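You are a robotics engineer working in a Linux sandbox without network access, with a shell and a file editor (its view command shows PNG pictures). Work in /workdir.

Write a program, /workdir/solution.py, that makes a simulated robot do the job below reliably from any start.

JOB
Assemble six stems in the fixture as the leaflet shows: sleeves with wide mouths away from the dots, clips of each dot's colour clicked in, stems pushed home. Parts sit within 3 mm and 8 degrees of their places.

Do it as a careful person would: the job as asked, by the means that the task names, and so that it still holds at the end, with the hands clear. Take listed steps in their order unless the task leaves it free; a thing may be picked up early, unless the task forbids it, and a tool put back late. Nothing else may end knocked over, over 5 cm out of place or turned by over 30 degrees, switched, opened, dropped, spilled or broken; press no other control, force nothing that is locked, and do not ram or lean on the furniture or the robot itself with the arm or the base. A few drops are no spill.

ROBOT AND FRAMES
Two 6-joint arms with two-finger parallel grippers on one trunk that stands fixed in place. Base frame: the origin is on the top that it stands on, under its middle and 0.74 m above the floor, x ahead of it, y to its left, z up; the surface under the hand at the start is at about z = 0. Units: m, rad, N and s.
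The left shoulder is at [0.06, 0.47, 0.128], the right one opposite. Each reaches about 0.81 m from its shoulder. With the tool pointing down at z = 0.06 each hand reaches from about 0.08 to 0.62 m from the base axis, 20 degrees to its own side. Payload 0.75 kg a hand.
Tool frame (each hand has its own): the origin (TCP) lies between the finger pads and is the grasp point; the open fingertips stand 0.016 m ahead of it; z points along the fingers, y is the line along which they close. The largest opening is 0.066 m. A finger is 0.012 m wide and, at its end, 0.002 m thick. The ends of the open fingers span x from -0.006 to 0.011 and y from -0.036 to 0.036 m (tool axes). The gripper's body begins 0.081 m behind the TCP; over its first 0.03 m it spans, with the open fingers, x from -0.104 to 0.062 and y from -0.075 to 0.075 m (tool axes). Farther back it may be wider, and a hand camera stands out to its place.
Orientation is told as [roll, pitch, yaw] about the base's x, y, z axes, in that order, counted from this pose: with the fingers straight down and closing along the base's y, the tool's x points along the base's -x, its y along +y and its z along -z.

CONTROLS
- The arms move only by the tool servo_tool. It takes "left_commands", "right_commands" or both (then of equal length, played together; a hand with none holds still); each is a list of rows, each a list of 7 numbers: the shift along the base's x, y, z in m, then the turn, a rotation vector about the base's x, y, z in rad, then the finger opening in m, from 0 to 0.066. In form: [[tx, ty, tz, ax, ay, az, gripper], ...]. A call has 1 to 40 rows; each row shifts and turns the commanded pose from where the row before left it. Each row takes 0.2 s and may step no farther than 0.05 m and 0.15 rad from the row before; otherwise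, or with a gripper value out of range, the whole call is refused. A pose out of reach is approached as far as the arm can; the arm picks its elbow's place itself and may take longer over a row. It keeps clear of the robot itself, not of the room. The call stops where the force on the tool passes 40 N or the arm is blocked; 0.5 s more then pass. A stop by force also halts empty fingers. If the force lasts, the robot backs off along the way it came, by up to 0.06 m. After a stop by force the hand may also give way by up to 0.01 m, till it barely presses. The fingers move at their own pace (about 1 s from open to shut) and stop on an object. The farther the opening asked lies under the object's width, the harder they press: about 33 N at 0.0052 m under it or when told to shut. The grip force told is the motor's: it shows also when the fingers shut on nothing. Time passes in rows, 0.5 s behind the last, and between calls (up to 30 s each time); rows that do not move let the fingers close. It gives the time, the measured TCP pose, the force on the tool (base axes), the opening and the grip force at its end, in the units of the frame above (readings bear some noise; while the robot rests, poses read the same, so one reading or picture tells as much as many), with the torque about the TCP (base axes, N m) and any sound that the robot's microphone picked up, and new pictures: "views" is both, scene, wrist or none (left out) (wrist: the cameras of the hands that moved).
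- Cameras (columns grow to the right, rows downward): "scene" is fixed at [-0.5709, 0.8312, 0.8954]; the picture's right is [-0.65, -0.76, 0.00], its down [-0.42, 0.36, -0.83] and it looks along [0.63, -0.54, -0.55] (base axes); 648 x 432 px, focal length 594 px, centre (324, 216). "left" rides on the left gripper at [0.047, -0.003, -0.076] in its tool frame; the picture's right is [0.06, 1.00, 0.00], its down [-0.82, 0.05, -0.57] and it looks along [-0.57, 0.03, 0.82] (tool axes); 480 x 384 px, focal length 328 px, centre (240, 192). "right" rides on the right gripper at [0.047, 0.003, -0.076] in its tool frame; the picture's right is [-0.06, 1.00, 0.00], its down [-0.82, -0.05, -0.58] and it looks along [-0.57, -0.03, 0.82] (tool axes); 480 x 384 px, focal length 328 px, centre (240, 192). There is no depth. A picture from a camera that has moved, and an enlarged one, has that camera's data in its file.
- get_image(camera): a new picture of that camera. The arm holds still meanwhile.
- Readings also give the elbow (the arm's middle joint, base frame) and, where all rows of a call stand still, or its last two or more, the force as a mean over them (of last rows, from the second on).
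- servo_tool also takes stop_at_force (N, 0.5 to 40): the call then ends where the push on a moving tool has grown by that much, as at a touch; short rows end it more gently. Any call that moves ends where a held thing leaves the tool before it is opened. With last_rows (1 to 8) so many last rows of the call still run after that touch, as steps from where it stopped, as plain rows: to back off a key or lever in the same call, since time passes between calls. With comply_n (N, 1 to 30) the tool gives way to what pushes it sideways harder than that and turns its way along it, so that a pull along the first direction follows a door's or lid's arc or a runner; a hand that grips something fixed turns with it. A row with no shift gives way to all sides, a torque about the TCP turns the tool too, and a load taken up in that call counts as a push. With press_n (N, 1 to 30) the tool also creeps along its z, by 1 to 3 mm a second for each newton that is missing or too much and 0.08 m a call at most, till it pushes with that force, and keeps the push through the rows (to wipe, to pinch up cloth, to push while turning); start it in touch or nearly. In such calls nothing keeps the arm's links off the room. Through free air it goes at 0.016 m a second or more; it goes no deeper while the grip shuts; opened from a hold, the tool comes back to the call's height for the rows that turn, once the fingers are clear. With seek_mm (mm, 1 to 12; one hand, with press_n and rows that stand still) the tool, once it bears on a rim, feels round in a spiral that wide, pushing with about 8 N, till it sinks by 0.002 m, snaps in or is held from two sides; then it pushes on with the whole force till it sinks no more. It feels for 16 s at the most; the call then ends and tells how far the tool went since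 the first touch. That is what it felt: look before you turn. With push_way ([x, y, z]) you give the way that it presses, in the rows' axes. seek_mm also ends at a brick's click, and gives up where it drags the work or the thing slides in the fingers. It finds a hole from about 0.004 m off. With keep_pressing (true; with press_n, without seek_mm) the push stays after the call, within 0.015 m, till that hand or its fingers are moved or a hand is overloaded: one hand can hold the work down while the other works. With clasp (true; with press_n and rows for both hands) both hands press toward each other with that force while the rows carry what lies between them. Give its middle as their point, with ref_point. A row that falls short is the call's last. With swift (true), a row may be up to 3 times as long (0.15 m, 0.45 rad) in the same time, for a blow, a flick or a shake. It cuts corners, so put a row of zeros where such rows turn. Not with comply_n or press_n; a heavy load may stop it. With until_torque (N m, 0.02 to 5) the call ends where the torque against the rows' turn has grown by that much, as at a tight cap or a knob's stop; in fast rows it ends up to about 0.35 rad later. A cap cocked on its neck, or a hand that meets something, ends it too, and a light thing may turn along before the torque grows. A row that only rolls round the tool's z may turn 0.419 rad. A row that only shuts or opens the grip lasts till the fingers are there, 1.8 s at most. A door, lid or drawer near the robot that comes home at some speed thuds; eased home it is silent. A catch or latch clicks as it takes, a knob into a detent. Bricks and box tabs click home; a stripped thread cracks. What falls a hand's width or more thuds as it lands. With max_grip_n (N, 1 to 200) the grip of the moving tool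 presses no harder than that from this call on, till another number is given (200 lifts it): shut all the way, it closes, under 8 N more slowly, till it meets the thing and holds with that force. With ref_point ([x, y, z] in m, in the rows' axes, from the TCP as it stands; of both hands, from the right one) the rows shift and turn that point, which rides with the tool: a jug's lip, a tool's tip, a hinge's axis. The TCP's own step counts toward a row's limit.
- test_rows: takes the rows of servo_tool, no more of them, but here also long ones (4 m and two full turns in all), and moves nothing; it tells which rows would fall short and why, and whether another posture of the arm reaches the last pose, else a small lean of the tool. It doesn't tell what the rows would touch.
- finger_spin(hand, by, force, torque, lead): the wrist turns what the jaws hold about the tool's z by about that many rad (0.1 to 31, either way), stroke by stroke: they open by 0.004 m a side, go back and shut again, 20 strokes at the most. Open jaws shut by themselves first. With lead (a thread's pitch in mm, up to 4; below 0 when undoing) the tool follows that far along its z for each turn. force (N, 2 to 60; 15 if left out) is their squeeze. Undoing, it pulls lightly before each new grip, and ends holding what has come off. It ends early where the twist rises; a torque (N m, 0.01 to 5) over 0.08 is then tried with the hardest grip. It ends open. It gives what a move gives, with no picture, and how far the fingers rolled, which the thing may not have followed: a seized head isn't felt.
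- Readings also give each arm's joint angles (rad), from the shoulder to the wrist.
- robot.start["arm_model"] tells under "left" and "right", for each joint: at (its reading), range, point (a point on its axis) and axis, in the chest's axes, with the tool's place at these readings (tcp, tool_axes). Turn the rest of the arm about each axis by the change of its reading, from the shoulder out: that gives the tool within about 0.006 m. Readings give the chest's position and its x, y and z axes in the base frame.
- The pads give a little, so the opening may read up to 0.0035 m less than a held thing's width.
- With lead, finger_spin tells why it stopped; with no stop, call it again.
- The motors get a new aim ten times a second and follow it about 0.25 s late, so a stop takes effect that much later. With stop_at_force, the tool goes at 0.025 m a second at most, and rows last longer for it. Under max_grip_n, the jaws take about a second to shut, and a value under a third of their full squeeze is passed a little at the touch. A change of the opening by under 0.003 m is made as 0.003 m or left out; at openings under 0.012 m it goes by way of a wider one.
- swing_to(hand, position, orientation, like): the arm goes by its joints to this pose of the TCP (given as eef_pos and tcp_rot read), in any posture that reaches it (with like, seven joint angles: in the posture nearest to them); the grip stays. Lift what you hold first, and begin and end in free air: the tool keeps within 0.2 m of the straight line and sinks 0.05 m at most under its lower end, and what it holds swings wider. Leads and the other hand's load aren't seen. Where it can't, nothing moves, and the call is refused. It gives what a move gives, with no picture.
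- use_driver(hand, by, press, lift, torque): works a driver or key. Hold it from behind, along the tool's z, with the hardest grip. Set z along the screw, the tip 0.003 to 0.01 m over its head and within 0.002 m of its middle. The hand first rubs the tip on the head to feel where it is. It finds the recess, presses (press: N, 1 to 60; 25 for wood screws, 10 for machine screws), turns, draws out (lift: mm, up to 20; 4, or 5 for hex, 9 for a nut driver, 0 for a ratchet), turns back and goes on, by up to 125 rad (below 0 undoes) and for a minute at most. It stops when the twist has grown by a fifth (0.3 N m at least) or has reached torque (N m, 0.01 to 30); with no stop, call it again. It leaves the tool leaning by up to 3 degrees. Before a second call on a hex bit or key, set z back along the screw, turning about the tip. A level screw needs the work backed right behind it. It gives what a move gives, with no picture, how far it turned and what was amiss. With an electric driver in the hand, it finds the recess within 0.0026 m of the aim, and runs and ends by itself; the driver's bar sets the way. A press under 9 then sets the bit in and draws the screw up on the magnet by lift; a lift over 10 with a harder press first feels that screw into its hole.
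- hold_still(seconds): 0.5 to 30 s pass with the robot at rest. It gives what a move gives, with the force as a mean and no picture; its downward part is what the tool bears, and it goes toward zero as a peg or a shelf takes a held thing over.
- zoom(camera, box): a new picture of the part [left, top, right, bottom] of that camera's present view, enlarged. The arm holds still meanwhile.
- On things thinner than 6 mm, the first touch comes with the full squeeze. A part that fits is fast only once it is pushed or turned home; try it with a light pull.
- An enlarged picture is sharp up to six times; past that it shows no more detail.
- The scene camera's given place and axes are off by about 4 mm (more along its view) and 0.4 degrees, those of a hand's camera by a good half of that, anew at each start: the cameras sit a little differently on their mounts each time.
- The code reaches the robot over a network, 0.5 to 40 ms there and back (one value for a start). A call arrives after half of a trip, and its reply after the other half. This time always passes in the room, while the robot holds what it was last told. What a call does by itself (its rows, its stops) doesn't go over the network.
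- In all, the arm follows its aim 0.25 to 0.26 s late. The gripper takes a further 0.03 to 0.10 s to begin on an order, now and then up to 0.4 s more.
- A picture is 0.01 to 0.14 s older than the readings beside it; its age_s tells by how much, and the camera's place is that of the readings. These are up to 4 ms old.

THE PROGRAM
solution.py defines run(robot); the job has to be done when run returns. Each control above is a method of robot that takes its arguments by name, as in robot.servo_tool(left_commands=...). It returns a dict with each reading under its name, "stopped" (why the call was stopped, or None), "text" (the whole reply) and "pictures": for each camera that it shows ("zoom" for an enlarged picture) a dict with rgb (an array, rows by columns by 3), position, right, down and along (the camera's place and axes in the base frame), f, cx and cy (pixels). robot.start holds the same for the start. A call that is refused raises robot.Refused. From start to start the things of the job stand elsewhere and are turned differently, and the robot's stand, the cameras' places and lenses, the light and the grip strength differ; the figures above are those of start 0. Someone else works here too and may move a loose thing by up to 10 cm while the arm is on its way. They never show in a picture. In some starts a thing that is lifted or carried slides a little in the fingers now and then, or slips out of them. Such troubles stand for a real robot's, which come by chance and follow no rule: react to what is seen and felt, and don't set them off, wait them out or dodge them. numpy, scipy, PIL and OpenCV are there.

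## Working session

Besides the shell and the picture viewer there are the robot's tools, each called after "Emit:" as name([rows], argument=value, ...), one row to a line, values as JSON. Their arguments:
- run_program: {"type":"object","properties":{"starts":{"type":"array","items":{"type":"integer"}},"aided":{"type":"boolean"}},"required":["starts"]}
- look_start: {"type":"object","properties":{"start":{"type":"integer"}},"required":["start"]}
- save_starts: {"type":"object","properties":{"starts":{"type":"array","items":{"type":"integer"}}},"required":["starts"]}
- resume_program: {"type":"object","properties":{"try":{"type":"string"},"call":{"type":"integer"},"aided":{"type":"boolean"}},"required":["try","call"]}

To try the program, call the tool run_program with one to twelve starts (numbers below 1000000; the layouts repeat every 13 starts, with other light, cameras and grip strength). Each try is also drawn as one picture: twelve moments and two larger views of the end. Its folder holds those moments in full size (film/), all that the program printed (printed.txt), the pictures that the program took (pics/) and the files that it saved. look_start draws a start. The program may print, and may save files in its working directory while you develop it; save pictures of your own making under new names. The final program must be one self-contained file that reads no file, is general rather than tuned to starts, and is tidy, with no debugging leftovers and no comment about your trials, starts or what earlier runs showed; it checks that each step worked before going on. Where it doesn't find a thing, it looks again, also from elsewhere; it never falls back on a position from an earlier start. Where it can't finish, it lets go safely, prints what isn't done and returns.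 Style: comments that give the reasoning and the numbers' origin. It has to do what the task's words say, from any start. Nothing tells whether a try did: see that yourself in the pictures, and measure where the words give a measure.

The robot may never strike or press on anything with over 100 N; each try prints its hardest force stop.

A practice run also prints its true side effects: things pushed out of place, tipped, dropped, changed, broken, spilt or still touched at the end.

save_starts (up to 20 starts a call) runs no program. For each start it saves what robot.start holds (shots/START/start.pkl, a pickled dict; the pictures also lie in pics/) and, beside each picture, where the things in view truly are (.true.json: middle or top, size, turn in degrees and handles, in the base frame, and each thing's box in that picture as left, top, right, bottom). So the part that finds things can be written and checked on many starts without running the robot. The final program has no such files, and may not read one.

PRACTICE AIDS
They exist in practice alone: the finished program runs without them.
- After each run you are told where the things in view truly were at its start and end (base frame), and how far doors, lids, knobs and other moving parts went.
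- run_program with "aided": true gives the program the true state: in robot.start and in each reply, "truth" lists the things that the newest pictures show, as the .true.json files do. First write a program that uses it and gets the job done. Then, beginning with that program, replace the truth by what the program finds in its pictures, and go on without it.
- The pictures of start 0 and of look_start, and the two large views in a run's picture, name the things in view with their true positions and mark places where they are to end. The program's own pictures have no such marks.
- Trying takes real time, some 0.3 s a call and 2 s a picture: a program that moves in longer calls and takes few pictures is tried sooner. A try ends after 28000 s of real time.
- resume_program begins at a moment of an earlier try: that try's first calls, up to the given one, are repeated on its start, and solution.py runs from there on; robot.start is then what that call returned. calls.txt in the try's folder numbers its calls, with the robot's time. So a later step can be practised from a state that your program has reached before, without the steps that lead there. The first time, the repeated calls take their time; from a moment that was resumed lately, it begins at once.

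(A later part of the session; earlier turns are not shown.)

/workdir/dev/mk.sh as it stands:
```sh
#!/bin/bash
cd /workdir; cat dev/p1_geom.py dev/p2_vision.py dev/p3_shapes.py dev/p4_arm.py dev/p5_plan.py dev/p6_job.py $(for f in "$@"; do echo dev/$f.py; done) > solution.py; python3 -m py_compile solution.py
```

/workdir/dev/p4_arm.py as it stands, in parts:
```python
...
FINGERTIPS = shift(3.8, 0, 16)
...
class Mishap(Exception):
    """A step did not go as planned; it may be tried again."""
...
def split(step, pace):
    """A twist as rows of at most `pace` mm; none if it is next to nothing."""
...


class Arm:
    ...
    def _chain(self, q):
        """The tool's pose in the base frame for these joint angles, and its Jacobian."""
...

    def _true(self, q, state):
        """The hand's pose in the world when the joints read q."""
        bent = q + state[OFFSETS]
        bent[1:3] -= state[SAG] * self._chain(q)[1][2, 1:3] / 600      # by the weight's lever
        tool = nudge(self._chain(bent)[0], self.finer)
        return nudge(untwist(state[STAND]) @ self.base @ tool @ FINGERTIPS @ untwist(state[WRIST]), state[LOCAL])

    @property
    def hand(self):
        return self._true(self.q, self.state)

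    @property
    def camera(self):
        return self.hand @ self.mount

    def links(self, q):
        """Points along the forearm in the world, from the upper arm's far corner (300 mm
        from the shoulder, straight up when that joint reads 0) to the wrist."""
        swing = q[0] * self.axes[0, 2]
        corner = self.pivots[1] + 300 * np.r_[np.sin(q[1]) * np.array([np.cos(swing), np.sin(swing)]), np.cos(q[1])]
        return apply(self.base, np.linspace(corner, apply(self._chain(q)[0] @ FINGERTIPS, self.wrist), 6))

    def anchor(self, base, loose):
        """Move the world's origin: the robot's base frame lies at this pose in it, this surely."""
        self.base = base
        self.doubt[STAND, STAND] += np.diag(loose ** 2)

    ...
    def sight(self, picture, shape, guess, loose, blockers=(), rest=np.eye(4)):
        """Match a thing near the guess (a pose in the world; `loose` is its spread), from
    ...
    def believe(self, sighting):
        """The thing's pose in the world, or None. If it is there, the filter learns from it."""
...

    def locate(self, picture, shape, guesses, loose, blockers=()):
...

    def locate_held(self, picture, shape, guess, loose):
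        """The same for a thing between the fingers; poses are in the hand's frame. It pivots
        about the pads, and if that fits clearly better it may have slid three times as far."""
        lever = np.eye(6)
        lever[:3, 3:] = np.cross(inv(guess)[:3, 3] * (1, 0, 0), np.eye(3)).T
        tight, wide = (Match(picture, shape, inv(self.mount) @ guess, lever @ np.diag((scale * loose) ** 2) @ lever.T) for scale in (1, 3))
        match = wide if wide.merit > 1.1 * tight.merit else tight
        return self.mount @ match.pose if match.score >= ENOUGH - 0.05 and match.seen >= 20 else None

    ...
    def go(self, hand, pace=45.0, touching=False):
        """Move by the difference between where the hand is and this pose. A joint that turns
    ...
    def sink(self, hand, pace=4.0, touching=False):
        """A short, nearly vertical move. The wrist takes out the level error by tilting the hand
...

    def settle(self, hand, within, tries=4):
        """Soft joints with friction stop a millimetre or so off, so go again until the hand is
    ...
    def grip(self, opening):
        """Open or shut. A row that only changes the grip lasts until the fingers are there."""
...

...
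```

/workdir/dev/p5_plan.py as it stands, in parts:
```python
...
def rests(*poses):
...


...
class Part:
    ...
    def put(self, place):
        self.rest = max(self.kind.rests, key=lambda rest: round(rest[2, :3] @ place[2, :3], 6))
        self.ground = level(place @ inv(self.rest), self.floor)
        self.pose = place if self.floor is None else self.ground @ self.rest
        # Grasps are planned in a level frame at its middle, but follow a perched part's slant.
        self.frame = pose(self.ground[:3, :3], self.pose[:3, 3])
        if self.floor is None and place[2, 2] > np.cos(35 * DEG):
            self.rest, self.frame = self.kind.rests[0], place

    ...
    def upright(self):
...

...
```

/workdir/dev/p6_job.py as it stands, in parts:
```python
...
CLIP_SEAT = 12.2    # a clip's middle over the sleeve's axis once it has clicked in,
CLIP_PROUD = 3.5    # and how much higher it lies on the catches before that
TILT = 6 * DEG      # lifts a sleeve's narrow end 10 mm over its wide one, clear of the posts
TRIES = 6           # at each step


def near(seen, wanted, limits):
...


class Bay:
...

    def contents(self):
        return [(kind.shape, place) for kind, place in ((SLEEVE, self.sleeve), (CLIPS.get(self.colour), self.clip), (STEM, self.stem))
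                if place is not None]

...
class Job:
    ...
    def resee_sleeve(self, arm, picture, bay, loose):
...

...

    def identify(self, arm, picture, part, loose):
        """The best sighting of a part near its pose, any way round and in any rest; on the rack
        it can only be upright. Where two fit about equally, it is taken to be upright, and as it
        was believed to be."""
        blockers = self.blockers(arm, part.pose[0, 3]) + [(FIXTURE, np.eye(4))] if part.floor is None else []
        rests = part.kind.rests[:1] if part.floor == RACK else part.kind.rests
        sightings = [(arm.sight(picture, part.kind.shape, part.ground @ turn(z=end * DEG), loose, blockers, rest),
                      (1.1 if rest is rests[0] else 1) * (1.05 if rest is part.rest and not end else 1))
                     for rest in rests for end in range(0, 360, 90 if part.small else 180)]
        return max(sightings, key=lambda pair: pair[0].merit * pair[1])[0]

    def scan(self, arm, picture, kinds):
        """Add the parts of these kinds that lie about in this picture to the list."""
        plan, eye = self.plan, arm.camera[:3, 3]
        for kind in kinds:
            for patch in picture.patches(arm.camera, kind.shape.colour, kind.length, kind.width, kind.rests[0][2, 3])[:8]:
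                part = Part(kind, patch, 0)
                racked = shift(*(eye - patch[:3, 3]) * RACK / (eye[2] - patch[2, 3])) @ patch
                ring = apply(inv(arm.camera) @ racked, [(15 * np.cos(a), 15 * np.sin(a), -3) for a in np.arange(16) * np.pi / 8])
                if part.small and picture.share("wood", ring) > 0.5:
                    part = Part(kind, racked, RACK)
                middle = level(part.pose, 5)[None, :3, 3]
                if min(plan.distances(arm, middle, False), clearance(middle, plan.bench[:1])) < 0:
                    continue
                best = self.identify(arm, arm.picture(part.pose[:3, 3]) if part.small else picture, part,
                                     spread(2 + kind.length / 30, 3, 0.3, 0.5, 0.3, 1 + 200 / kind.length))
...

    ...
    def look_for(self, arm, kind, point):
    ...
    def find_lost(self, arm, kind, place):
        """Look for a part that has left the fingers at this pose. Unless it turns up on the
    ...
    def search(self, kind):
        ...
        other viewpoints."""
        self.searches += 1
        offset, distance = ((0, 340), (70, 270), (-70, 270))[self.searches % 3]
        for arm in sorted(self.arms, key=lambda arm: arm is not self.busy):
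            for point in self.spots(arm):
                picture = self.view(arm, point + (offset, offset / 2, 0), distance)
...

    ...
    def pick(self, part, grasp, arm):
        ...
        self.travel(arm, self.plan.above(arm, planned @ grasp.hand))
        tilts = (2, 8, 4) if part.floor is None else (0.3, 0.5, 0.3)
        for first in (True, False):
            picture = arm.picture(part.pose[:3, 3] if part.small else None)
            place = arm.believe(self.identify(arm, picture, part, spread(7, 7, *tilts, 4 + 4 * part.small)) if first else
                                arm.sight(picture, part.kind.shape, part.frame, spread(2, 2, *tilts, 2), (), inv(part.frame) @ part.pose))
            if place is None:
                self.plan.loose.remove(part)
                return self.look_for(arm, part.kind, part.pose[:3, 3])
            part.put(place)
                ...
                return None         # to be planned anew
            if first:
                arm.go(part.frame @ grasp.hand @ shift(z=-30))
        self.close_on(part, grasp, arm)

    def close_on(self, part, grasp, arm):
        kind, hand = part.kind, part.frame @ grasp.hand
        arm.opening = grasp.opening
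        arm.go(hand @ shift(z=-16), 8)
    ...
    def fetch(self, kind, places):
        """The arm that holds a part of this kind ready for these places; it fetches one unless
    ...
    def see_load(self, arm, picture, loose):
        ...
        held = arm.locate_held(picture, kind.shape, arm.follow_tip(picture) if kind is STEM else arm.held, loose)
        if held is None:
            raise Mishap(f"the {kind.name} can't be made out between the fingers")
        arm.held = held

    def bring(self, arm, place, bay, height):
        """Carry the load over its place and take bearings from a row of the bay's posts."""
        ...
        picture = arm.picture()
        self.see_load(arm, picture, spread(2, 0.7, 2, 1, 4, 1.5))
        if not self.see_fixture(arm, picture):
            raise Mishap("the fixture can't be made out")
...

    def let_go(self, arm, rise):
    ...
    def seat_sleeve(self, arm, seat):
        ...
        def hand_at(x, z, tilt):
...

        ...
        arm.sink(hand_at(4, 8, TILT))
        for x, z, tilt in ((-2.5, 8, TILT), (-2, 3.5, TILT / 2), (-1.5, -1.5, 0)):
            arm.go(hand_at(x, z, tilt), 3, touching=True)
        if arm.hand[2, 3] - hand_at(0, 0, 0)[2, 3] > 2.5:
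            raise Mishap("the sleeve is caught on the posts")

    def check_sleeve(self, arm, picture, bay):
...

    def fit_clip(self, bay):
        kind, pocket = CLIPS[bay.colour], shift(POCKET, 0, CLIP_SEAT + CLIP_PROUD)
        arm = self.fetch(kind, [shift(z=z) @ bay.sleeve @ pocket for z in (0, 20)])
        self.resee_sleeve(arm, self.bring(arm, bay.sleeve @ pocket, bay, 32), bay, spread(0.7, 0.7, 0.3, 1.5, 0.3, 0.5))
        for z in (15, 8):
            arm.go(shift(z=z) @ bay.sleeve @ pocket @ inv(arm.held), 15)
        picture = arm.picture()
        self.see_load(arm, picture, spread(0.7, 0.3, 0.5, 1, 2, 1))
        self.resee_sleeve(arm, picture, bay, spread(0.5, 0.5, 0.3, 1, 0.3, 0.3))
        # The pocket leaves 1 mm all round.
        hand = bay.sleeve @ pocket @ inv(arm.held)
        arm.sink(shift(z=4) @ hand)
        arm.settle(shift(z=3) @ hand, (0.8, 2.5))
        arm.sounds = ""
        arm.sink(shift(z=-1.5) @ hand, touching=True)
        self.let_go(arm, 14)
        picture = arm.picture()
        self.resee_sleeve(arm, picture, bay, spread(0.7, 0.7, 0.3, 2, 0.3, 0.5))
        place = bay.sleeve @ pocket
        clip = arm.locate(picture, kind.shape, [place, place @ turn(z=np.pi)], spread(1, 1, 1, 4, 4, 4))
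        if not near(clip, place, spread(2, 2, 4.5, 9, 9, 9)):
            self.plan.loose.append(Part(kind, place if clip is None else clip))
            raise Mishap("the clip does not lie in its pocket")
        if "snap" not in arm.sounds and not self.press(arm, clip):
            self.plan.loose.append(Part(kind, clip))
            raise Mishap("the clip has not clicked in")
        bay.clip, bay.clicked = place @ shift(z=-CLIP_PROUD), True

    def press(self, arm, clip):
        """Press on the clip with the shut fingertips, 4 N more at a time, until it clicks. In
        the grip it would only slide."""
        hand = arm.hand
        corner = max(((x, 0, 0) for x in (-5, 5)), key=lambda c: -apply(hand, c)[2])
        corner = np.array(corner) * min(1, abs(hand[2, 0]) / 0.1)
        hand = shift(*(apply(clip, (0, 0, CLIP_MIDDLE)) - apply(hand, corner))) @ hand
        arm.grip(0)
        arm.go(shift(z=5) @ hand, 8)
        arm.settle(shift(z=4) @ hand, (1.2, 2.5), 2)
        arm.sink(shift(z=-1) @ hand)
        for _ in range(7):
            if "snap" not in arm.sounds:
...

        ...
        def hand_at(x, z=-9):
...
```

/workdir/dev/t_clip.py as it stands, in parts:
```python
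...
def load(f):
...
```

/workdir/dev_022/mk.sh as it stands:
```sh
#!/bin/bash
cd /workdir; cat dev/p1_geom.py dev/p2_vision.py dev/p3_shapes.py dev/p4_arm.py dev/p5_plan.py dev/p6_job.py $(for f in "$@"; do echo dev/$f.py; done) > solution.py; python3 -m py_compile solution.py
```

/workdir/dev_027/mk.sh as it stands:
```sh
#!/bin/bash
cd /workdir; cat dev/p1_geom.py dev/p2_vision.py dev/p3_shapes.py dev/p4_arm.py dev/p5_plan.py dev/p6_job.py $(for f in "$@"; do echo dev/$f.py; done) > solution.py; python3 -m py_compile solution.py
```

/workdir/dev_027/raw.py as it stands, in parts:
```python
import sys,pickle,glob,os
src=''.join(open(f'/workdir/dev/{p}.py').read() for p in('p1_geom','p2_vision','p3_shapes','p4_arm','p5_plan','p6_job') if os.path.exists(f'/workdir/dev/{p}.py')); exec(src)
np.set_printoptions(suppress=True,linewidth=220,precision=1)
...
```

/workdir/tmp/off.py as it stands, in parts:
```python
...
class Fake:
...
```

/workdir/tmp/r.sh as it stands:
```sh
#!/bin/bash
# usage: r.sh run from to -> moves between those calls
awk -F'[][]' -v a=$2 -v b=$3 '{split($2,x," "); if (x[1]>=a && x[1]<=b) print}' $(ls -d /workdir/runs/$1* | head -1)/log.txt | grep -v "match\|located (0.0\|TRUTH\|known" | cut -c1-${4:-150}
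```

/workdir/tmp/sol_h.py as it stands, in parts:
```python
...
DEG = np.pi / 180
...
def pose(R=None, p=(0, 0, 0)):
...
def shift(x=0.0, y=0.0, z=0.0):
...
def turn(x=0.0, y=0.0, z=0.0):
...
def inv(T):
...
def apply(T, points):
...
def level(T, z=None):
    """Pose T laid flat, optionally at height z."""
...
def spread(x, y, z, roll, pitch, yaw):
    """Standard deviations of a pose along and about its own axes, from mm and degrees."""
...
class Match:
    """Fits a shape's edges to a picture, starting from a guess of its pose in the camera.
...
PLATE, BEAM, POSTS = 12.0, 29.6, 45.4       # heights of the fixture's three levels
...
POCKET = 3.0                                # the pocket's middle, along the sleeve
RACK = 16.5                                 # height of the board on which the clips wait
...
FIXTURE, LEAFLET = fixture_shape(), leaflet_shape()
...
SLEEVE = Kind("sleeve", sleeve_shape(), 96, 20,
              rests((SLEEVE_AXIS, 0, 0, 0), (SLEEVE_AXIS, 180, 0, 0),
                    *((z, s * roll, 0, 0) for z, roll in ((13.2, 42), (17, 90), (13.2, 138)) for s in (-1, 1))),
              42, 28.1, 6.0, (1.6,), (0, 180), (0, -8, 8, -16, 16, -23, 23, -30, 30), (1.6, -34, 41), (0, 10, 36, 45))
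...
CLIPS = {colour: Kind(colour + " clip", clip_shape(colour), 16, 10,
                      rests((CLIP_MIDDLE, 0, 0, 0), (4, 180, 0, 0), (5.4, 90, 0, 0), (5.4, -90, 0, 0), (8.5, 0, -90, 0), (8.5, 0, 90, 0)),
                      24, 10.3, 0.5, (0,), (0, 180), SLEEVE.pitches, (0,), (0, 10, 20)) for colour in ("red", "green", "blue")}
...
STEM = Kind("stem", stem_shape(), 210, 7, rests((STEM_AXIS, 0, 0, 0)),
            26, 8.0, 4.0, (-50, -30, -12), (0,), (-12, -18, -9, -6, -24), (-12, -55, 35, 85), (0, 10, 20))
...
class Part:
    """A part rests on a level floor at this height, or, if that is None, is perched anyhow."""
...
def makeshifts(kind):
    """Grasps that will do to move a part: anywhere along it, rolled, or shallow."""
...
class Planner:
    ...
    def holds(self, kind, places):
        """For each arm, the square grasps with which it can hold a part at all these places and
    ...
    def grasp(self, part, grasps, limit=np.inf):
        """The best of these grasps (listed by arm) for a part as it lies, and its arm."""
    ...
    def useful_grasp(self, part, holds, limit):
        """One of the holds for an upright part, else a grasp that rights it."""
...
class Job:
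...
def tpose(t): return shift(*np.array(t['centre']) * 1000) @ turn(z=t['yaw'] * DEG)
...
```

```bash
cd /workdir; grep -B1 "TRUE" runs/034_start3/log.txt | grep -v "^--" | cut -c1-130; grep TRUTH runs/034_start3/log.txt | tail -1 | cut -c1-700; grep "stopped in row" runs/034_start3/log.txt | head -1 | cut -c100-600; ls runs/034_start3 | head -30; cat runs/034_start3/printed.txt | tail; python3 - <<'E'
import pickle,numpy as np
f=open('/workdir/runs/034_start3/raw.pkl','rb')
while True:
    try: n,k,r=pickle.load(f)
    except EOFError: break
    if n in (380,383,386,389): print(n,r['right_joint angles'],r['right_elbow'],r['right_eef_pos'])
E
```

```text
[93 183s]   located (-119.9,-0.2,42.7|0.4,0.0,-90.9) score 0.63 hand (-116.6,20.0,89.3|-1.3,-0.9,-90.6)
[93 183s]   TRUE [('sleeve', [245, 2, 43], -90.0, 0)]
[185 285s]   located (-119.6,-0.3,43.1|0.3,0.2,-90.2) score 0.67 hand (-116.6,77.1,87.8|-0.2,-19.7,-89.3)
[185 285s]   TRUE [('sleeve', [245, 1, 43], -90.0, 0), ('stem', [244, -31, 40], -90.0, 0), ('clip', [245, -2, 55], -91.0, 0)]
[222 330s]   located (-72.3,0.3,42.5|0.7,-0.9,-90.1) score 0.68 hand (-67.4,-21.1,93.6|0.2,-1.1,90.2)
[222 330s]   TRUE [('sleeve', [292, 3, 43], -90.0, 0)]
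[245 362s]   located (-24.3,0.6,43.2|0.7,0.3,-90.3) score 0.62 hand (-21.2,11.3,91.1|-1.9,8.3,-89.7)
[245 362s]   TRUE [('sleeve', [340, 2, 43], -90.0, 0)]
[269 395s]   located (24.0,0.1,42.0|0.4,-0.9,-90.2) score 0.68 hand (34.5,-33.8,96.3|1.3,-17.6,89.0)
[269 395s]   TRUE [('sleeve', [389, 2, 43], -90.0, 0)]
[293 426s]   located (71.2,0.3,43.9|1.1,1.2,-89.7) score 0.66 hand (81.6,-39.9,96.2|1.9,-24.2,90.0)
[293 426s]   TRUE [('sleeve', [436, 2, 44], -89.0, 2)]
[379 532s]   located (119.7,-0.4,42.1|1.3,-0.5,-90.1) score 0.64 hand (121.2,-7.2,97.1|-1.8,29.5,-89.8)
[379 532s]   TRUE [('sleeve', [485, 2, 43], -90.0, 0)]
[394 552s] TRUTH [('gresle', [389, 2, 43], -90.0, 0), ('oraste', [267, 216, 6], -79.0, 1), ('gresle', [245, 1, 43], -90.0, 0), ('oraste', [106, 294, 6], -112.0, 1), ('gresle', [292, 3, 43], -90.0, 0), ('oraste', [244, -31, 40], -90.0, 0), ('gresle', [436, 2, 44], -89.0, 2), ('oraste', [388, 305, 6], -85.0, 1), ('gresle', [485, 2, 43], -90.0, 0), ('oraste', [447, 332, 6], -94.0, 1), ('gresle', [340, 2, 43], -90.0, 0), ('oraste', [640, 338, 6], -54.0, 1), ('redcli', [245, -2, 55], -91.0, 0), ('blucli', [141, -271, 20], -70.0, 0), ('grecli', [167, -342, 20], -70.0, 0), ('blucli', [154, -306, 20], -70.0, 0)]
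{'stopped': 'stopped in row 28 (right hand): the arm was blocked (upper arm on something outside); the commanded pose is now the measured one', 'the right upper arm leant on something, up to 37 N': '', 'hardest press of base, trunk or arm so far': '34 N', 'text': ['the right upper arm leant on something, up to 37 N', 'hardest press of base, trunk or arm so far: 34 N']}
calls.txt
ck
film
film.png
log.txt
o
pics
printed.txt
raw.pkl
scene206.jpg
scene335.jpg
scene345.jpg
scene381.jpg
scene384.jpg
scene387.jpg
scene390.jpg
scene394.jpg
solution.py
start.pkl
Bay 2: the sleeve is caught on the posts.
Bay 6: the sleeve is caught on the posts.
Bay 6: the sleeve is caught on the posts.
Bay 2: the right arm was stopped.
Bay 2: the right arm was stopped.
Bay 2: the right arm was stopped.
Bay 2: the right arm was stopped.
Bay 2: the right arm was stopped.
Bay 2: the right arm was stopped.
Not done: bay 2 can't be finished.
380 [0.464, -0.55, 0.0, 2.503, 0.415, 1.253, -1.518] [-0.0351, -0.517, 0.415] [0.1736, -0.3274, 0.1184]
383 [0.449, -0.562, 0.0, 2.548, 0.435, 1.216, -1.578] [-0.0389, -0.5182, 0.4139] [0.1695, -0.3298, 0.109]
386 [0.426, -0.583, 0.0, 2.59, 0.44, 1.192, -1.618] [-0.0448, -0.5178, 0.4109] [0.1661, -0.3353, 0.1011]
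389 [0.408, -0.6, 0.0, 2.601, 0.457, 1.185, -1.653] [-0.051, -0.5181, 0.4092] [0.1667, -0.3349, 0.1023]
```

View /workdir/runs/034_start3/scene381.jpg

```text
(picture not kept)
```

```bash
cd /workdir; cat tmp/off.py; ls tmp/*.py | tr '\n' ' '; ls shots; ls runs/034_start3/pics | grep scene | head -3; python3 - <<'E'
import pickle,numpy as np,cv2,json,glob
f=sorted(glob.glob('/workdir/runs/034_start3/pics/*scene*.json')); print(f[:3])
E
```

```text
import sys,pickle,os; os.chdir('/workdir/tmp'); sys.path.insert(0,'/workdir/tmp')
from sol_h import *
class Fake:
    class Refused(Exception): pass
def job_at(run,ck):
    import glob; r=glob.glob(f'/workdir/runs/{run}*')[0]; f=Fake(); f.start=pickle.load(open(r+'/start.pkl','rb')); return load_job(f,f'{r}/ck/{ck}.pkl')
tmp/crop.py tmp/d.py tmp/dots0.py tmp/g.py tmp/grid.py tmp/lay.py tmp/lib0.py tmp/mont.py tmp/off.py tmp/q.py tmp/sol_h.py tmp/t1.py tmp/t2.py tmp/t3.py tmp/tr.py tmp/vc.py tmp/z.py 0
1
10
11
12
2
3
4
5
6
7
8
9
000_scene.json
000_scene.png
238_scene.json
['/workdir/runs/034_start3/pics/000_scene.json', '/workdir/runs/034_start3/pics/238_scene.json', '/workdir/runs/034_start3/pics/374_scene.json']
```

```bash
cd /workdir; ls runs/034_start3/pics/*scene*; python3 - <<'E'
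import sys; sys.path.insert(0,'/workdir/tmp')
import json,cv2,numpy as np,glob
r='/workdir/runs/034_start3/pics/'
f=sorted(glob.glob(r+'*scene.json'))[-4]; c=json.load(open(f)); im=cv2.imread(f[:-4]+'png'); print(f,c)
R=np.array([c['right'],c['down'],c['along']]); p=np.array(c['position'])*1000
def pr(x): v=R@(np.array(x)-p); return (v[:2]/v[2]*c['f']+[c['cx'],c['cy']])
S=4; big=cv2.resize(cv2.convertScaleAbs(im,alpha=1.8),None,fx=S,fy=S,interpolation=cv2.INTER_CUBIC)
q0,q1=0.449,-0.562
u=np.array([np.cos(q0),np.sin(q0),0]); w=np.array([-np.sin(q0),np.cos(q0),0]); z=np.array([0,0,1.])
a=np.sin(q1)*u+np.cos(q1)*z; b=np.cos(q1)*u-np.sin(q1)*z
sh=np.array([60,-470,128.]); corner=sh+300*a; el=corner+60*b; print(corner,el)
for P,col in ((corner,(0,0,255)),(el,(0,255,0)),(sh,(255,0,0))):
    for k in (-50,-25,0,25,50): cv2.circle(big,tuple((pr(P+k*w)*S).astype(int)),4,col,-1)
cv2.imwrite('/workdir/tmp/a.png',big[20*S:230*S,430*S:])
E
```

```text
runs/034_start3/pics/000_scene.json
runs/034_start3/pics/000_scene.png
runs/034_start3/pics/238_scene.json
runs/034_start3/pics/238_scene.png
runs/034_start3/pics/374_scene.json
runs/034_start3/pics/374_scene.png
runs/034_start3/pics/384_scene.json
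runs/034_start3/pics/384_scene.png
runs/034_start3/pics/421_scene.json
runs/034_start3/pics/421_scene.png
runs/034_start3/pics/424_scene.json
runs/034_start3/pics/424_scene.png
runs/034_start3/pics/427_scene.json
runs/034_start3/pics/427_scene.png
runs/034_start3/pics/430_scene.json
runs/034_start3/pics/430_scene.png
runs/034_start3/pics/434_scene.json
runs/034_start3/pics/434_scene.png
/workdir/runs/034_start3/pics/424_scene.json {'position': [-0.0602, 0.5623, 1.0441], 'right': [-0.7808, -0.6247, 0.0], 'down': [-0.507, 0.6337, -0.5843], 'along': [0.3651, -0.4563, -0.8115], 'f': 458.7, 'cx': 324.0, 'cy': 216.0, 'age_s': 0.021}
[ -84.01844287 -539.39130005  381.85731344] [ -38.27936544 -517.35319172  413.83009212]
```

View /workdir/tmp/a.png

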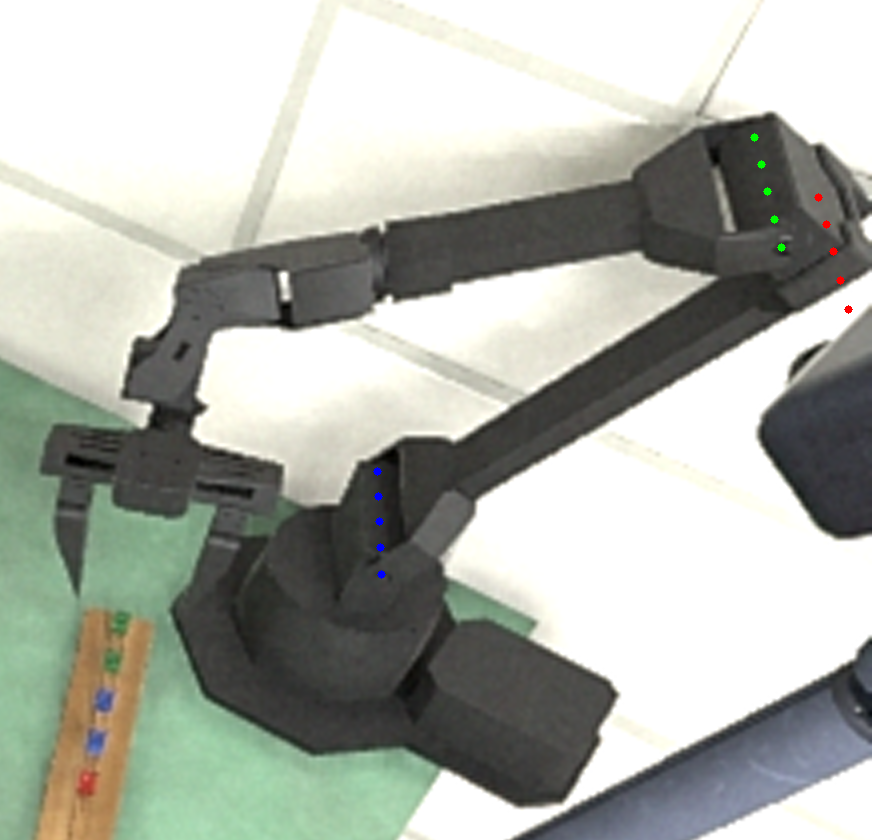

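```bash
cd /workdir; python3 - <<'E'
import re
s=open('dev/p4_arm.py').read()
a=s.index('    def links(self, q):'); b=s.index('    def anchor(')
s=s[:a]+'''    def links(self, q):
        """Points inside the forearm in the world, from the wrist to both sides of the elbow's
        wide housing (300 mm from the shoulder, straight up when that joint reads 0)."""
        swing = pose(None, self.pivots[1]) @ turn(z=q[0] * self.axes[0, 2])
        elbow = apply(swing @ turn(y=q[1]), [(0, -30, 300), (0, 30, 300)])
        wrist = apply(self._chain(q)[0] @ FINGERTIPS, self.wrist)
        return apply(self.base, np.vstack(np.linspace(elbow, wrist, 6)))

'''+s[b:]
open('dev/p4_arm.py','w').write(s)
E
ls shots/3 shots/3/pics; python3 -c "
import json; d=json.load(open('/workdir/shots/3/pics/000_scene.true.json')); d=d if isinstance(d,list) else list(d.values())[0]; print(len(d)); [print(t) for t in d[:30] if 'stem' not in t['name'] and 'sleeve' not in t['name']]" | cut -c1-260; head -c 600 tmp/lay.py
```

```text
shots/3:
pics
start.pkl

shots/3/pics:
000_left.json
000_left.png
000_left.true.json
000_right.json
000_right.png
000_right.true.json
000_scene.json
000_scene.png
000_scene.true.json
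import json,numpy as np,cv2,pickle
S=0.45
tiles=[]
for i in range(13):
    T={}
    for c in['scene','left','right']:
        for t in json.load(open(f'shots/{i}/pics/000_{c}.true.json'))['things']:
            T[(t['name'],tuple(t['centre']))]=t
    im=np.full((400,560,3),255,np.uint8)
    f=lambda x,y:(int(280-y*1000*S),int(340-x*1000*S))
    for sh in(0.47,-0.47): cv2.circle(im,f(0.06,sh),int(100*S),(0,0,0),1)
    cv2.circle(im,f(0,0),int(50*S),(0,0,0),1)
    print(i,{(t['name'],tuple(t['size']),t['tilt']) for t in T.values()},len(T))
    for t in T.values():
        x,y,_=t['centre'];a=np.Traceback (most recent call last):
  File "<string>", line 2, in <module>
    import json; d=json.load(open('/workdir/shots/3/pics/000_scene.true.json')); d=d if isinstance(d,list) else list(d.values())[0]; print(len(d)); [print(t) for t in d[:30] if 'stem' not in t['name'] and 'sleeve' not in t['name']]
                                                                                                                                           ~~~^^^
TypeError: object of type 'float' has no len()
```

```bash
cd /workdir; python3 -c "
import json; d=json.load(open('/workdir/shots/3/pics/000_scene.true.json'))['things']; print(len(d)); [print({k:v for k,v in t.items() if k in('name','centre','size','yaw')}) for t in d[:30] if 'stem' not in t['name'].split()[-1] and 'sleeve' not in t['name']]" | cut -c1-200
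```

```text
13
{'name': 'clip board', 'centre': [0.147, -0.288, 0.008], 'size': [0.23, 0.05, 0.016], 'yaw': -70.0}
```

```bash
cd /workdir; grep -h PREPARED runs/0[23]*/log.txt | awk '{print $6}' | sort -u | head -20; cat > dev/t_lay.py <<'E'
import sys,json; sys.path.insert(0,'/workdir/tmp')
from off import *
def layout(i, fx=340):
    f=Fake(); f.start=pickle.load(open(f'/workdir/shots/{i}/start.pkl','rb')); j=Job(f); T={}
    for c in ('scene','left','right'):
        for t in json.load(open(f'/workdir/shots/{i}/pics/000_{c}.true.json'))['things']: T[(t['name'],tuple(t['centre']))]=t
    base=shift(-fx)
    for a in j.arms: a.base=base
    j.plan.bench = [(np.eye(4), (-150, -100, -20), (150, 68, PLATE)), (np.eye(4), (-141, -58, 0), (141, 58, 62))]
    j.plan.room = [(shift(175) @ turn(y=30 * DEG), (0, -210, 0), (60, 210, 304)), (shift(365), (0, -2000, 0), (500, 2000, 2000))]
    for t in T.values():
        n=t['name'].split()[-1]; P=base@tpose(t)
        if n=='board':
            for k in range(6): j.plan.loose.append(Part(CLIPS['red'], level(P@shift(38*(k-2.5)),20)@turn(z=0), RACK))
        elif n in('sleeve','stem'): j.plan.loose.append(Part(SLEEVE if n=='sleeve' else STEM,P,0))
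    j.plan.bench += [(part.ground, (-22, -26, -40), (22, 26, -3)) for part in j.plan.loose if part.floor]
    return j
if __name__=='__main__':
  for i in map(int,sys.argv[1:]):
    j=layout(i); pl=j.plan; out=[]
    for kind in (CLIPS['red'],):
      for b in (0,3,5):
        seat=j.bays[b].seat; holds=pl.holds(kind,[shift(z=z)@seat@shift(POCKET,0,15.7) for z in (0,20)]); row=[]
        for p in [p for p in pl.loose if p.kind is kind]:
            g,a=pl.useful_grasp(p,holds,8)
            if a: row.append(f'{g.cost:.0f}')
            else:
                g,a=pl.grasp(p,dict.fromkeys(j.arms,makeshifts(kind))); row.append(f's{g.cost:.0f}')
        out.append(' '.join(row))
    print(i,' | '.join(out),flush=True)
E
dev/mk.sh hooks; cp solution.py tmp/sol_h.py; time python3 dev/t_lay.py 0 1 2 3 4 5 6 7 8 9 10 11 12
```

```text
'green',
(302.6,2.3,0.5|-0.0,0.0,0.2)
(314.4,0.4,0.7|-0.0,-0.0,0.3)
(314.5,1.8,0.6|-0.0,0.0,0.0)
(314.6,4.0,0.5|-0.0,-0.0,-0.2)
(366.0,-1.8,0.2|0.0,0.0,-0.0)
(367.8,0.1,0.3|-0.0,0.0,-0.1)
0  |  | 
1  |  | 
2 0 0 1 3 3 3 | 0 0 4 3 2 1 | 4 7 2 0 2 3
3 5 4 5 6 5 4 | 4 4 s3 5 4 3 | s2 s2 s3 3 3 3
4  |  | 
5  |  | 
6 0 0 0 1 2 3 | 0 0 0 2 3 1 | 0 3 5 1 0 0
7  |  | 
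8 0 0 1 3 3 2 | 0 0 3 2 1 0 | 3 6 1 0 0 3
9 0 0 0 0 1 2 | 0 0 0 0 1 1 | 0 1 1 0 0 0
10 0 1 3 5 5 4 | 0 4 6 5 4 3 | s0 s2 3 3 3 3
11 0 1 2 3 3 3 | 0 3 3 2 2 2 | 7 7 0 1 3 3
12 3 2 0 1 3 5 | 2 0 0 5 4 4 | 2 5 s0 s2 2 2
real	0m37.642s
user	0m36.337s
sys	0m0.176s
```

```bash
cd /workdir; tmp/r.sh 034_start1 412 436 170 | grep -v "  [rl] "; grep "match clip" runs/034_start1/log.txt | grep "pic416 " | sort -k23 -g -r | awk '{print $NF, $0}' | sed 's/.*score/score/' | sort -t m -k2 -g -r | head -5; python3 tmp/crop.py 034_start1 clip 22 412 416 419 422
```

```text
[412 564s]   located (-23.4,-0.5,42.8|-0.1,-0.3,-90.1) score 0.72 hand (-22.8,1.2,77.0|2.5,-2.1,-90.5)
[412 564s]   located (-23.1,-1.1,57.9|1.1,6.9,-94.6) score 0.51 hand (-22.8,0.8,77.1|2.5,-2.1,-90.5)
[412 564s] MISHAP the clip does not lie in its pocket
[414 565s]   go (-23.4,1.3,90.0|2.5,-2.1,-90.5) off [0.3 1.  3.2]
[414 565s]  CHOSE ('green clip', '(-23.1,-1.1,57.9|1.1,6.9,-94.6)', 'right', 0.3, '(0.0,0.0,-2.0|0.0,0.0,0.0)', 'square')
[415 567s]   go (-24.0,-4.9,90.0|1.1,6.9,-94.6) off [ 0.2 -0.1 -4.3]
[416 567s]   located (-23.1,1.0,61.8|-177.2,-8.2,-93.7) score 0.48 hand (-23.7,-5.0,85.2|1.0,6.4,-94.8)
[416 567s]  CHOSE ('green clip', '(-23.1,1.0,61.8|-177.2,-8.2,-93.7)', 'left', 0.8, '(0.0,0.0,-2.0|0.0,0.0,180.0)', 'SHUNT')
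[417 575s]   go (31.6,-431.3,200.5|0.0,-0.1,-0.1) off [ 2.4  2.9 10.2]
[418 578s]   go (-23.1,1.0,90.0|0.0,0.0,86.3) off [-1.5  4.  -9.2]
[419 578s]   located (-22.0,-2.9,63.1|0.9,1.4,-94.3) score 0.70 hand (-24.6,5.2,80.3|1.1,-3.9,86.0)
[419 578s]  CHOSE ('green clip', '(-22.0,-2.9,63.1|0.9,1.4,-94.3)', 'left', 0.3, '(0.7,-0.0,-1.3|0.0,8.0,180.0)', 'square')
[420 584s]   go (-22.2,-0.3,90.0|-0.9,6.6,85.6) off [ 1.5  0.5 -1.7]
[421 584s]   located (-22.2,-1.8,62.5|0.7,-1.7,-92.2) score 0.72 hand (-20.7,0.1,88.5|-0.9,6.4,86.1)
[422 590s]   go (-22.4,2.6,90.8|-0.7,9.7,87.7) off [-0.6 -1.5  0.4]
[423 590s]   located (-22.3,-1.7,63.2|1.3,-1.1,-92.3) score 0.79 hand (-23.0,1.0,90.9|-0.5,9.9,87.7)
[424 591s]   go (-22.5,0.2,77.7|-1.3,9.1,87.5) off [0.8 1.4 2. ]
[425 592s]   go (-22.4,-1.0,70.8|-1.3,9.1,87.5) off [1.9 0.8 0.1]
[426 593s]   go (-22.4,-1.0,70.8|-1.0,9.5,87.5) off [-0.2 -0.5 -0.6]
[427 594s]   go (-22.3,-2.4,61.9|-1.3,9.1,87.5) off [-1.4 -0.2  0.4]
[429 596s]   go (-23.7,-2.4,77.8|-1.0,9.2,87.5) off [-0.5 -0.5 -2.7]
[430 598s] MISHAP the green clip has slipped out
[432 599s]   go (-25.1,-1.6,90.5|-0.6,8.7,87.5) off [0.  0.  0.1]
[433 602s]   go (-154.2,-7.1,151.8|0.0,0.0,0.0) off [ 0.8 -1.6  2. ]
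[435 603s]   go (-108.2,-3.9,129.0|0.0,0.0,0.0) off [ 0.9  0.3 -0.7]
[436 603s]  CHOSE ('green clip', '(-129.7,-337.6,20.0|0.0,0.0,-93.6)', 'right', 0.0, '(0.0,0.0,-2.0|0.0,0.0,0.0)', 'square')
score 0.48 n 85 d [-1.7  0.3 -3.9  2.9  8.2 -1.2] wh 1.00 m 0.111 0.18s
score 0.44 n 100 d [-1.1 -0.9  1.1 -2.7 -5.6 -3.5] wh 1.00 m 0.0885 0.21s
score 0.45 n 89 d [ 2.8  0.1  0.5 -3.   9.9  1.2] wh 1.00 m 0.0745 0.17s
score 0.61 n 74 d [-1.6 -0.6 -3.5 -0.7 -0.3  2.3] wh 1.00 m 0.0723 0.19s
score 0.51 n 85 d [-2.   0.2 -1.8  0.3 -0.2  2.1] wh 1.00 m 0.0495 0.19sTraceback (most recent call last):
  File "/workdir/tmp/crop.py", line 5, in <module>
    d=pickle.load(open(f'{run}/o/{n}.pkl','rb')); im=cv2.imdecode(d['png'],1)[...,::-1]
                  ~~~~^^^^^^^^^^^^^^^^^^^^^^^^^
FileNotFoundError: [Errno 2] No such file or directory: '/workdir/runs/034_start1/o/422.pkl'
```

```bash
cd /workdir; python3 - <<'E'
def sub(f,a,b,n=1):
    s=open(f).read(); assert s.count(a)>=1,(f,a); open(f,'w').write(s.replace(a,b) if n==0 else s.replace(a,b,n))
sub('dev/p4_arm.py','''        about the pads, and if that fits clearly better it may have slid three times as far."""''','''        about the pads. If that fits clearly better, it has slid down or tipped thrice as far."""''')
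sub('dev/p4_arm.py','''        tight, wide = (Match(picture, shape, inv(self.mount) @ guess, lever @ np.diag((scale * loose) ** 2) @ lever.T) for scale in (1, 3))''',
'''        tight, wide = (Match(picture, shape, inv(self.mount) @ guess, lever @ np.diag((loose * (1, 1, s, 1, s, 1)) ** 2) @ lever.T)
                       for s in (1, 3))''')
sub('dev/p5_plan.py','''        # Grasps are planned in a level frame at its middle, but follow a perched part's slant.
        self.frame = pose(self.ground[:3, :3], self.pose[:3, 3])
        if self.floor is None and place[2, 2] > np.cos(35 * DEG):
            self.rest, self.frame = self.kind.rests[0], place''','''        # Grasps are planned in a level frame at its middle, but follow a long perched part's slant.
        self.frame = pose(self.ground[:3, :3], self.pose[:3, 3])
        if self.floor is None and not self.small and place[2, 2] > np.cos(35 * DEG):
            self.rest, self.frame = self.kind.rests[0], place''')
f='dev/p6_job.py'
sub(f,'''        tilts = (2, 8, 4) if part.floor is None else (0.3, 0.5, 0.3)
''','''        # How far it may be off in height, roll and pitch. A clip's size tells little of its height.
        tilts = (0.3, 0.5, 0.3) if part.floor is not None else (0.3, 8, 8) if part.small else (2, 8, 4)
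''')
sub(f,'''                self.plan.loose.remove(part)
                return self.look_for(arm, part.kind, part.pose[:3, 3])''','''                self.plan.loose.remove(part)
                return self.find_lost(arm, part.kind, part.pose)''')
sub(f,'''        if held is None:
            raise Mishap(f"the {kind.name} can't be made out between the fingers")
        arm.held = held
''','''        if held is not None:
            arm.held = held
        elif not arm.load.small:        # the fingers hide much of a clip, but it can't be far off
            raise Mishap(f"the {kind.name} can't be made out between the fingers")
''')
sub(f,'''        self.see_load(arm, picture, spread(2, 0.7, 2, 1, 4, 1.5))
''','''        if not arm.load.small:
            self.see_load(arm, picture, spread(2, 0.7, 2, 1, 4, 1.5))
''')
s=open(f).read(); a=s.index('    def fit_clip(self, bay):'); b=s.index('    def press(self, arm, clip):')
s=s[:a]+'''    def fit_clip(self, bay):
        kind = CLIPS[bay.colour]
        arm = self.fetch(kind, [shift(z=z) @ bay.pocket for z in (0, 20)])
        self.resee_sleeve(arm, self.bring(arm, bay.pocket, bay, 32), bay, spread(0.7, 0.7, 0.3, 1.5, 0.3, 0.5))
        arm.sounds = ""
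        self.lay_clip(arm, bay)
        clip = self.see_clip(arm, bay)
        if near(clip, bay.pocket, spread(2.3, 2, 4.5, 12, 12, 10)):
            if "snap" in arm.sounds or self.press(arm, clip):
                bay.clip, bay.clicked = bay.pocket @ shift(z=-CLIP_PROUD), True
                return
            arm.grip(kind.opening)
            clip = self.see_clip(arm, bay)
        if clip is None:
            self.find_lost(arm, kind, bay.pocket)
        else:
            self.plan.loose.append(Part(kind, level(clip, bay.pocket[2, 3])))
            self.close_on(self.plan.loose[-1], arm.grasp, arm)
        raise Mishap("the clip has not clicked in")

    def lay_clip(self, arm, bay):
        """The pocket leaves 1 mm all round. The clip is set down firmly, lest it drop and hop."""
        for z in (15, 8):
            arm.go(shift(z=z) @ bay.pocket @ inv(arm.held), 15)
        picture = arm.picture()
        self.see_load(arm, picture, spread(0.5, 0.3, 0.8, 1, 2, 1))
        self.resee_sleeve(arm, picture, bay, spread(0.5, 0.5, 0.3, 1, 0.3, 0.3))
        hand = bay.pocket @ inv(arm.held)
        arm.sink(shift(z=4) @ hand)
        arm.settle(shift(z=3) @ hand, (0.8, 2.5))
        arm.sink(shift(z=-3) @ hand, touching=True)
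        self.let_go(arm, 14)

    def see_clip(self, arm, bay):
        picture = arm.picture()
        self.resee_sleeve(arm, picture, bay, spread(0.7, 0.7, 0.3, 2, 0.3, 0.5))
        guess = bay.pocket @ shift(z=-CLIP_PROUD * ("snap" in arm.sounds))
        return arm.locate(picture, CLIPS[bay.colour].shape, [guess], spread(2, 1.5, 0.5, 6, 6, 6))

'''+s[b:]
open(f,'w').write(s)
sub(f,'''    def contents(self):''','''    @property
    def pocket(self):
        """Where a clip lies before it is pressed in."""
        return self.sleeve @ shift(POCKET, 0, CLIP_SEAT + CLIP_PROUD)

    def contents(self):''')
sub(f,'''        self.searches += 1
''','''        self.searches += 1
        if self.searches > SEARCHES:
            raise Mishap(f"no {kind.name} is to be found")
''')
sub(f,'''TRIES = 6           # at each step
''','''TRIES = 8           # at each step
SEARCHES = 8        # of the whole table, in all
''')
sub(f,'''        for x, z, tilt in ((-2.5, 8, TILT), (-2, 3.5, TILT / 2), (-1.5, -1.5, 0)):
            arm.go(hand_at(x, z, tilt), 3, touching=True)
        if arm.hand[2, 3] - hand_at(0, 0, 0)[2, 3] > 2.5:
            raise Mishap("the sleeve is caught on the posts")
''','''        for x, z, tilt in ((-2.5, 8, TILT), (-2, 3.5, TILT / 2), (-1.5, -1.5, 0), (-1.5, -2.5, 0)):
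            arm.go(hand_at(x, z, tilt), 3, touching=True)
            if not tilt and arm.hand[2, 3] - hand_at(0, 0, 0)[2, 3] < 1.5:
                return
        if arm.hand[2, 3] - hand_at(0, 0, 0)[2, 3] > 2.5:
            raise Mishap("the sleeve is caught on the posts")
''')
E
dev/mk.sh hooks
```

```text
(no output)
```

```bash
cd /workdir; cat > tmp/ed.py <<'E'
def sub(f,a,b):
    f='/workdir/dev/'+{1:'p1_geom',2:'p2_vision',3:'p3_shapes',4:'p4_arm',5:'p5_plan',6:'p6_job'}.get(f,f)+'.py'
    s=open(f).read(); assert s.count(a)==1,(f,a,s.count(a)); open(f,'w').write(s.replace(a,b))
def between(f,a,b,new):
    f='/workdir/dev/'+{1:'p1_geom',2:'p2_vision',3:'p3_shapes',4:'p4_arm',5:'p5_plan',6:'p6_job'}.get(f,f)+'.py'
    s=open(f).read(); assert s.count(a)==1,(f,a,s.count(a)); i=s.index(a); j=s.index(b,i) if b else len(s); open(f,'w').write(s[:i]+new+s[j:])
E
python3 - <<'E'
import sys; sys.path.insert(0,'/workdir/tmp'); from ed import *
sub(6,'''            self.plan.loose.append(Part(kind, level(clip, bay.pocket[2, 3])))
            self.close_on(self.plan.loose[-1], arm.grasp, arm)
''','''            self.plan.loose.append(Part(kind, clip))
''')
sub(6,'''[guess], spread(2, 1.5, 0.5, 6, 6, 6))''','''[guess, guess @ turn(z=np.pi)], spread(2, 1.5, 0.5, 6, 6, 6))''')
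between(6,'    def identify(','    def scan(','''    def identify(self, arm, picture, part, loose, habit=1.05):
        """The best sighting of a part near its pose, any way round and in any rest; on the rack
        it can only be upright. Where two fit about equally, it is taken to be upright, and by
        the factor `habit` to lie as it was believed to."""
        blockers = self.blockers(arm, part.pose[0, 3]) + [(FIXTURE, np.eye(4))] if part.floor is None else []
        rests = part.kind.rests[:1] if part.floor == RACK else part.kind.rests
        sightings = [(arm.sight(picture, part.kind.shape, part.ground @ turn(z=end * DEG), loose, blockers, rest),
                      (1.1 if rest is rests[0] else 1) * (habit if rest is part.rest and not end else 1))
                     for rest in rests for end in range(0, 360, 90 if part.small else 180)]
        return max(sightings, key=lambda pair: pair[0].merit * pair[1])[0]

''')
sub(6,'''            place = arm.believe(self.identify(arm, picture, part, spread(7, 7, *tilts, 4 + 4 * part.small)) if first else
                                arm.sight(picture, part.kind.shape, part.frame, spread(2, 2, *tilts, 2), (), inv(part.frame) @ part.pose))
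''','''            if first:
                # Among the fixture's many edges a wrong way round fits more easily by chance.
                habit = 2 if part.floor is None else 1.05
                place = arm.believe(self.identify(arm, picture, part, spread(7, 7, *tilts, 4 + 4 * part.small), habit))
            else:
                place = arm.believe(arm.sight(picture, part.kind.shape, part.frame, spread(2, 2, *tilts, 2), (), inv(part.frame) @ part.pose))
''')
E
dev/mk.sh hooks
```

```text
(no output)
```

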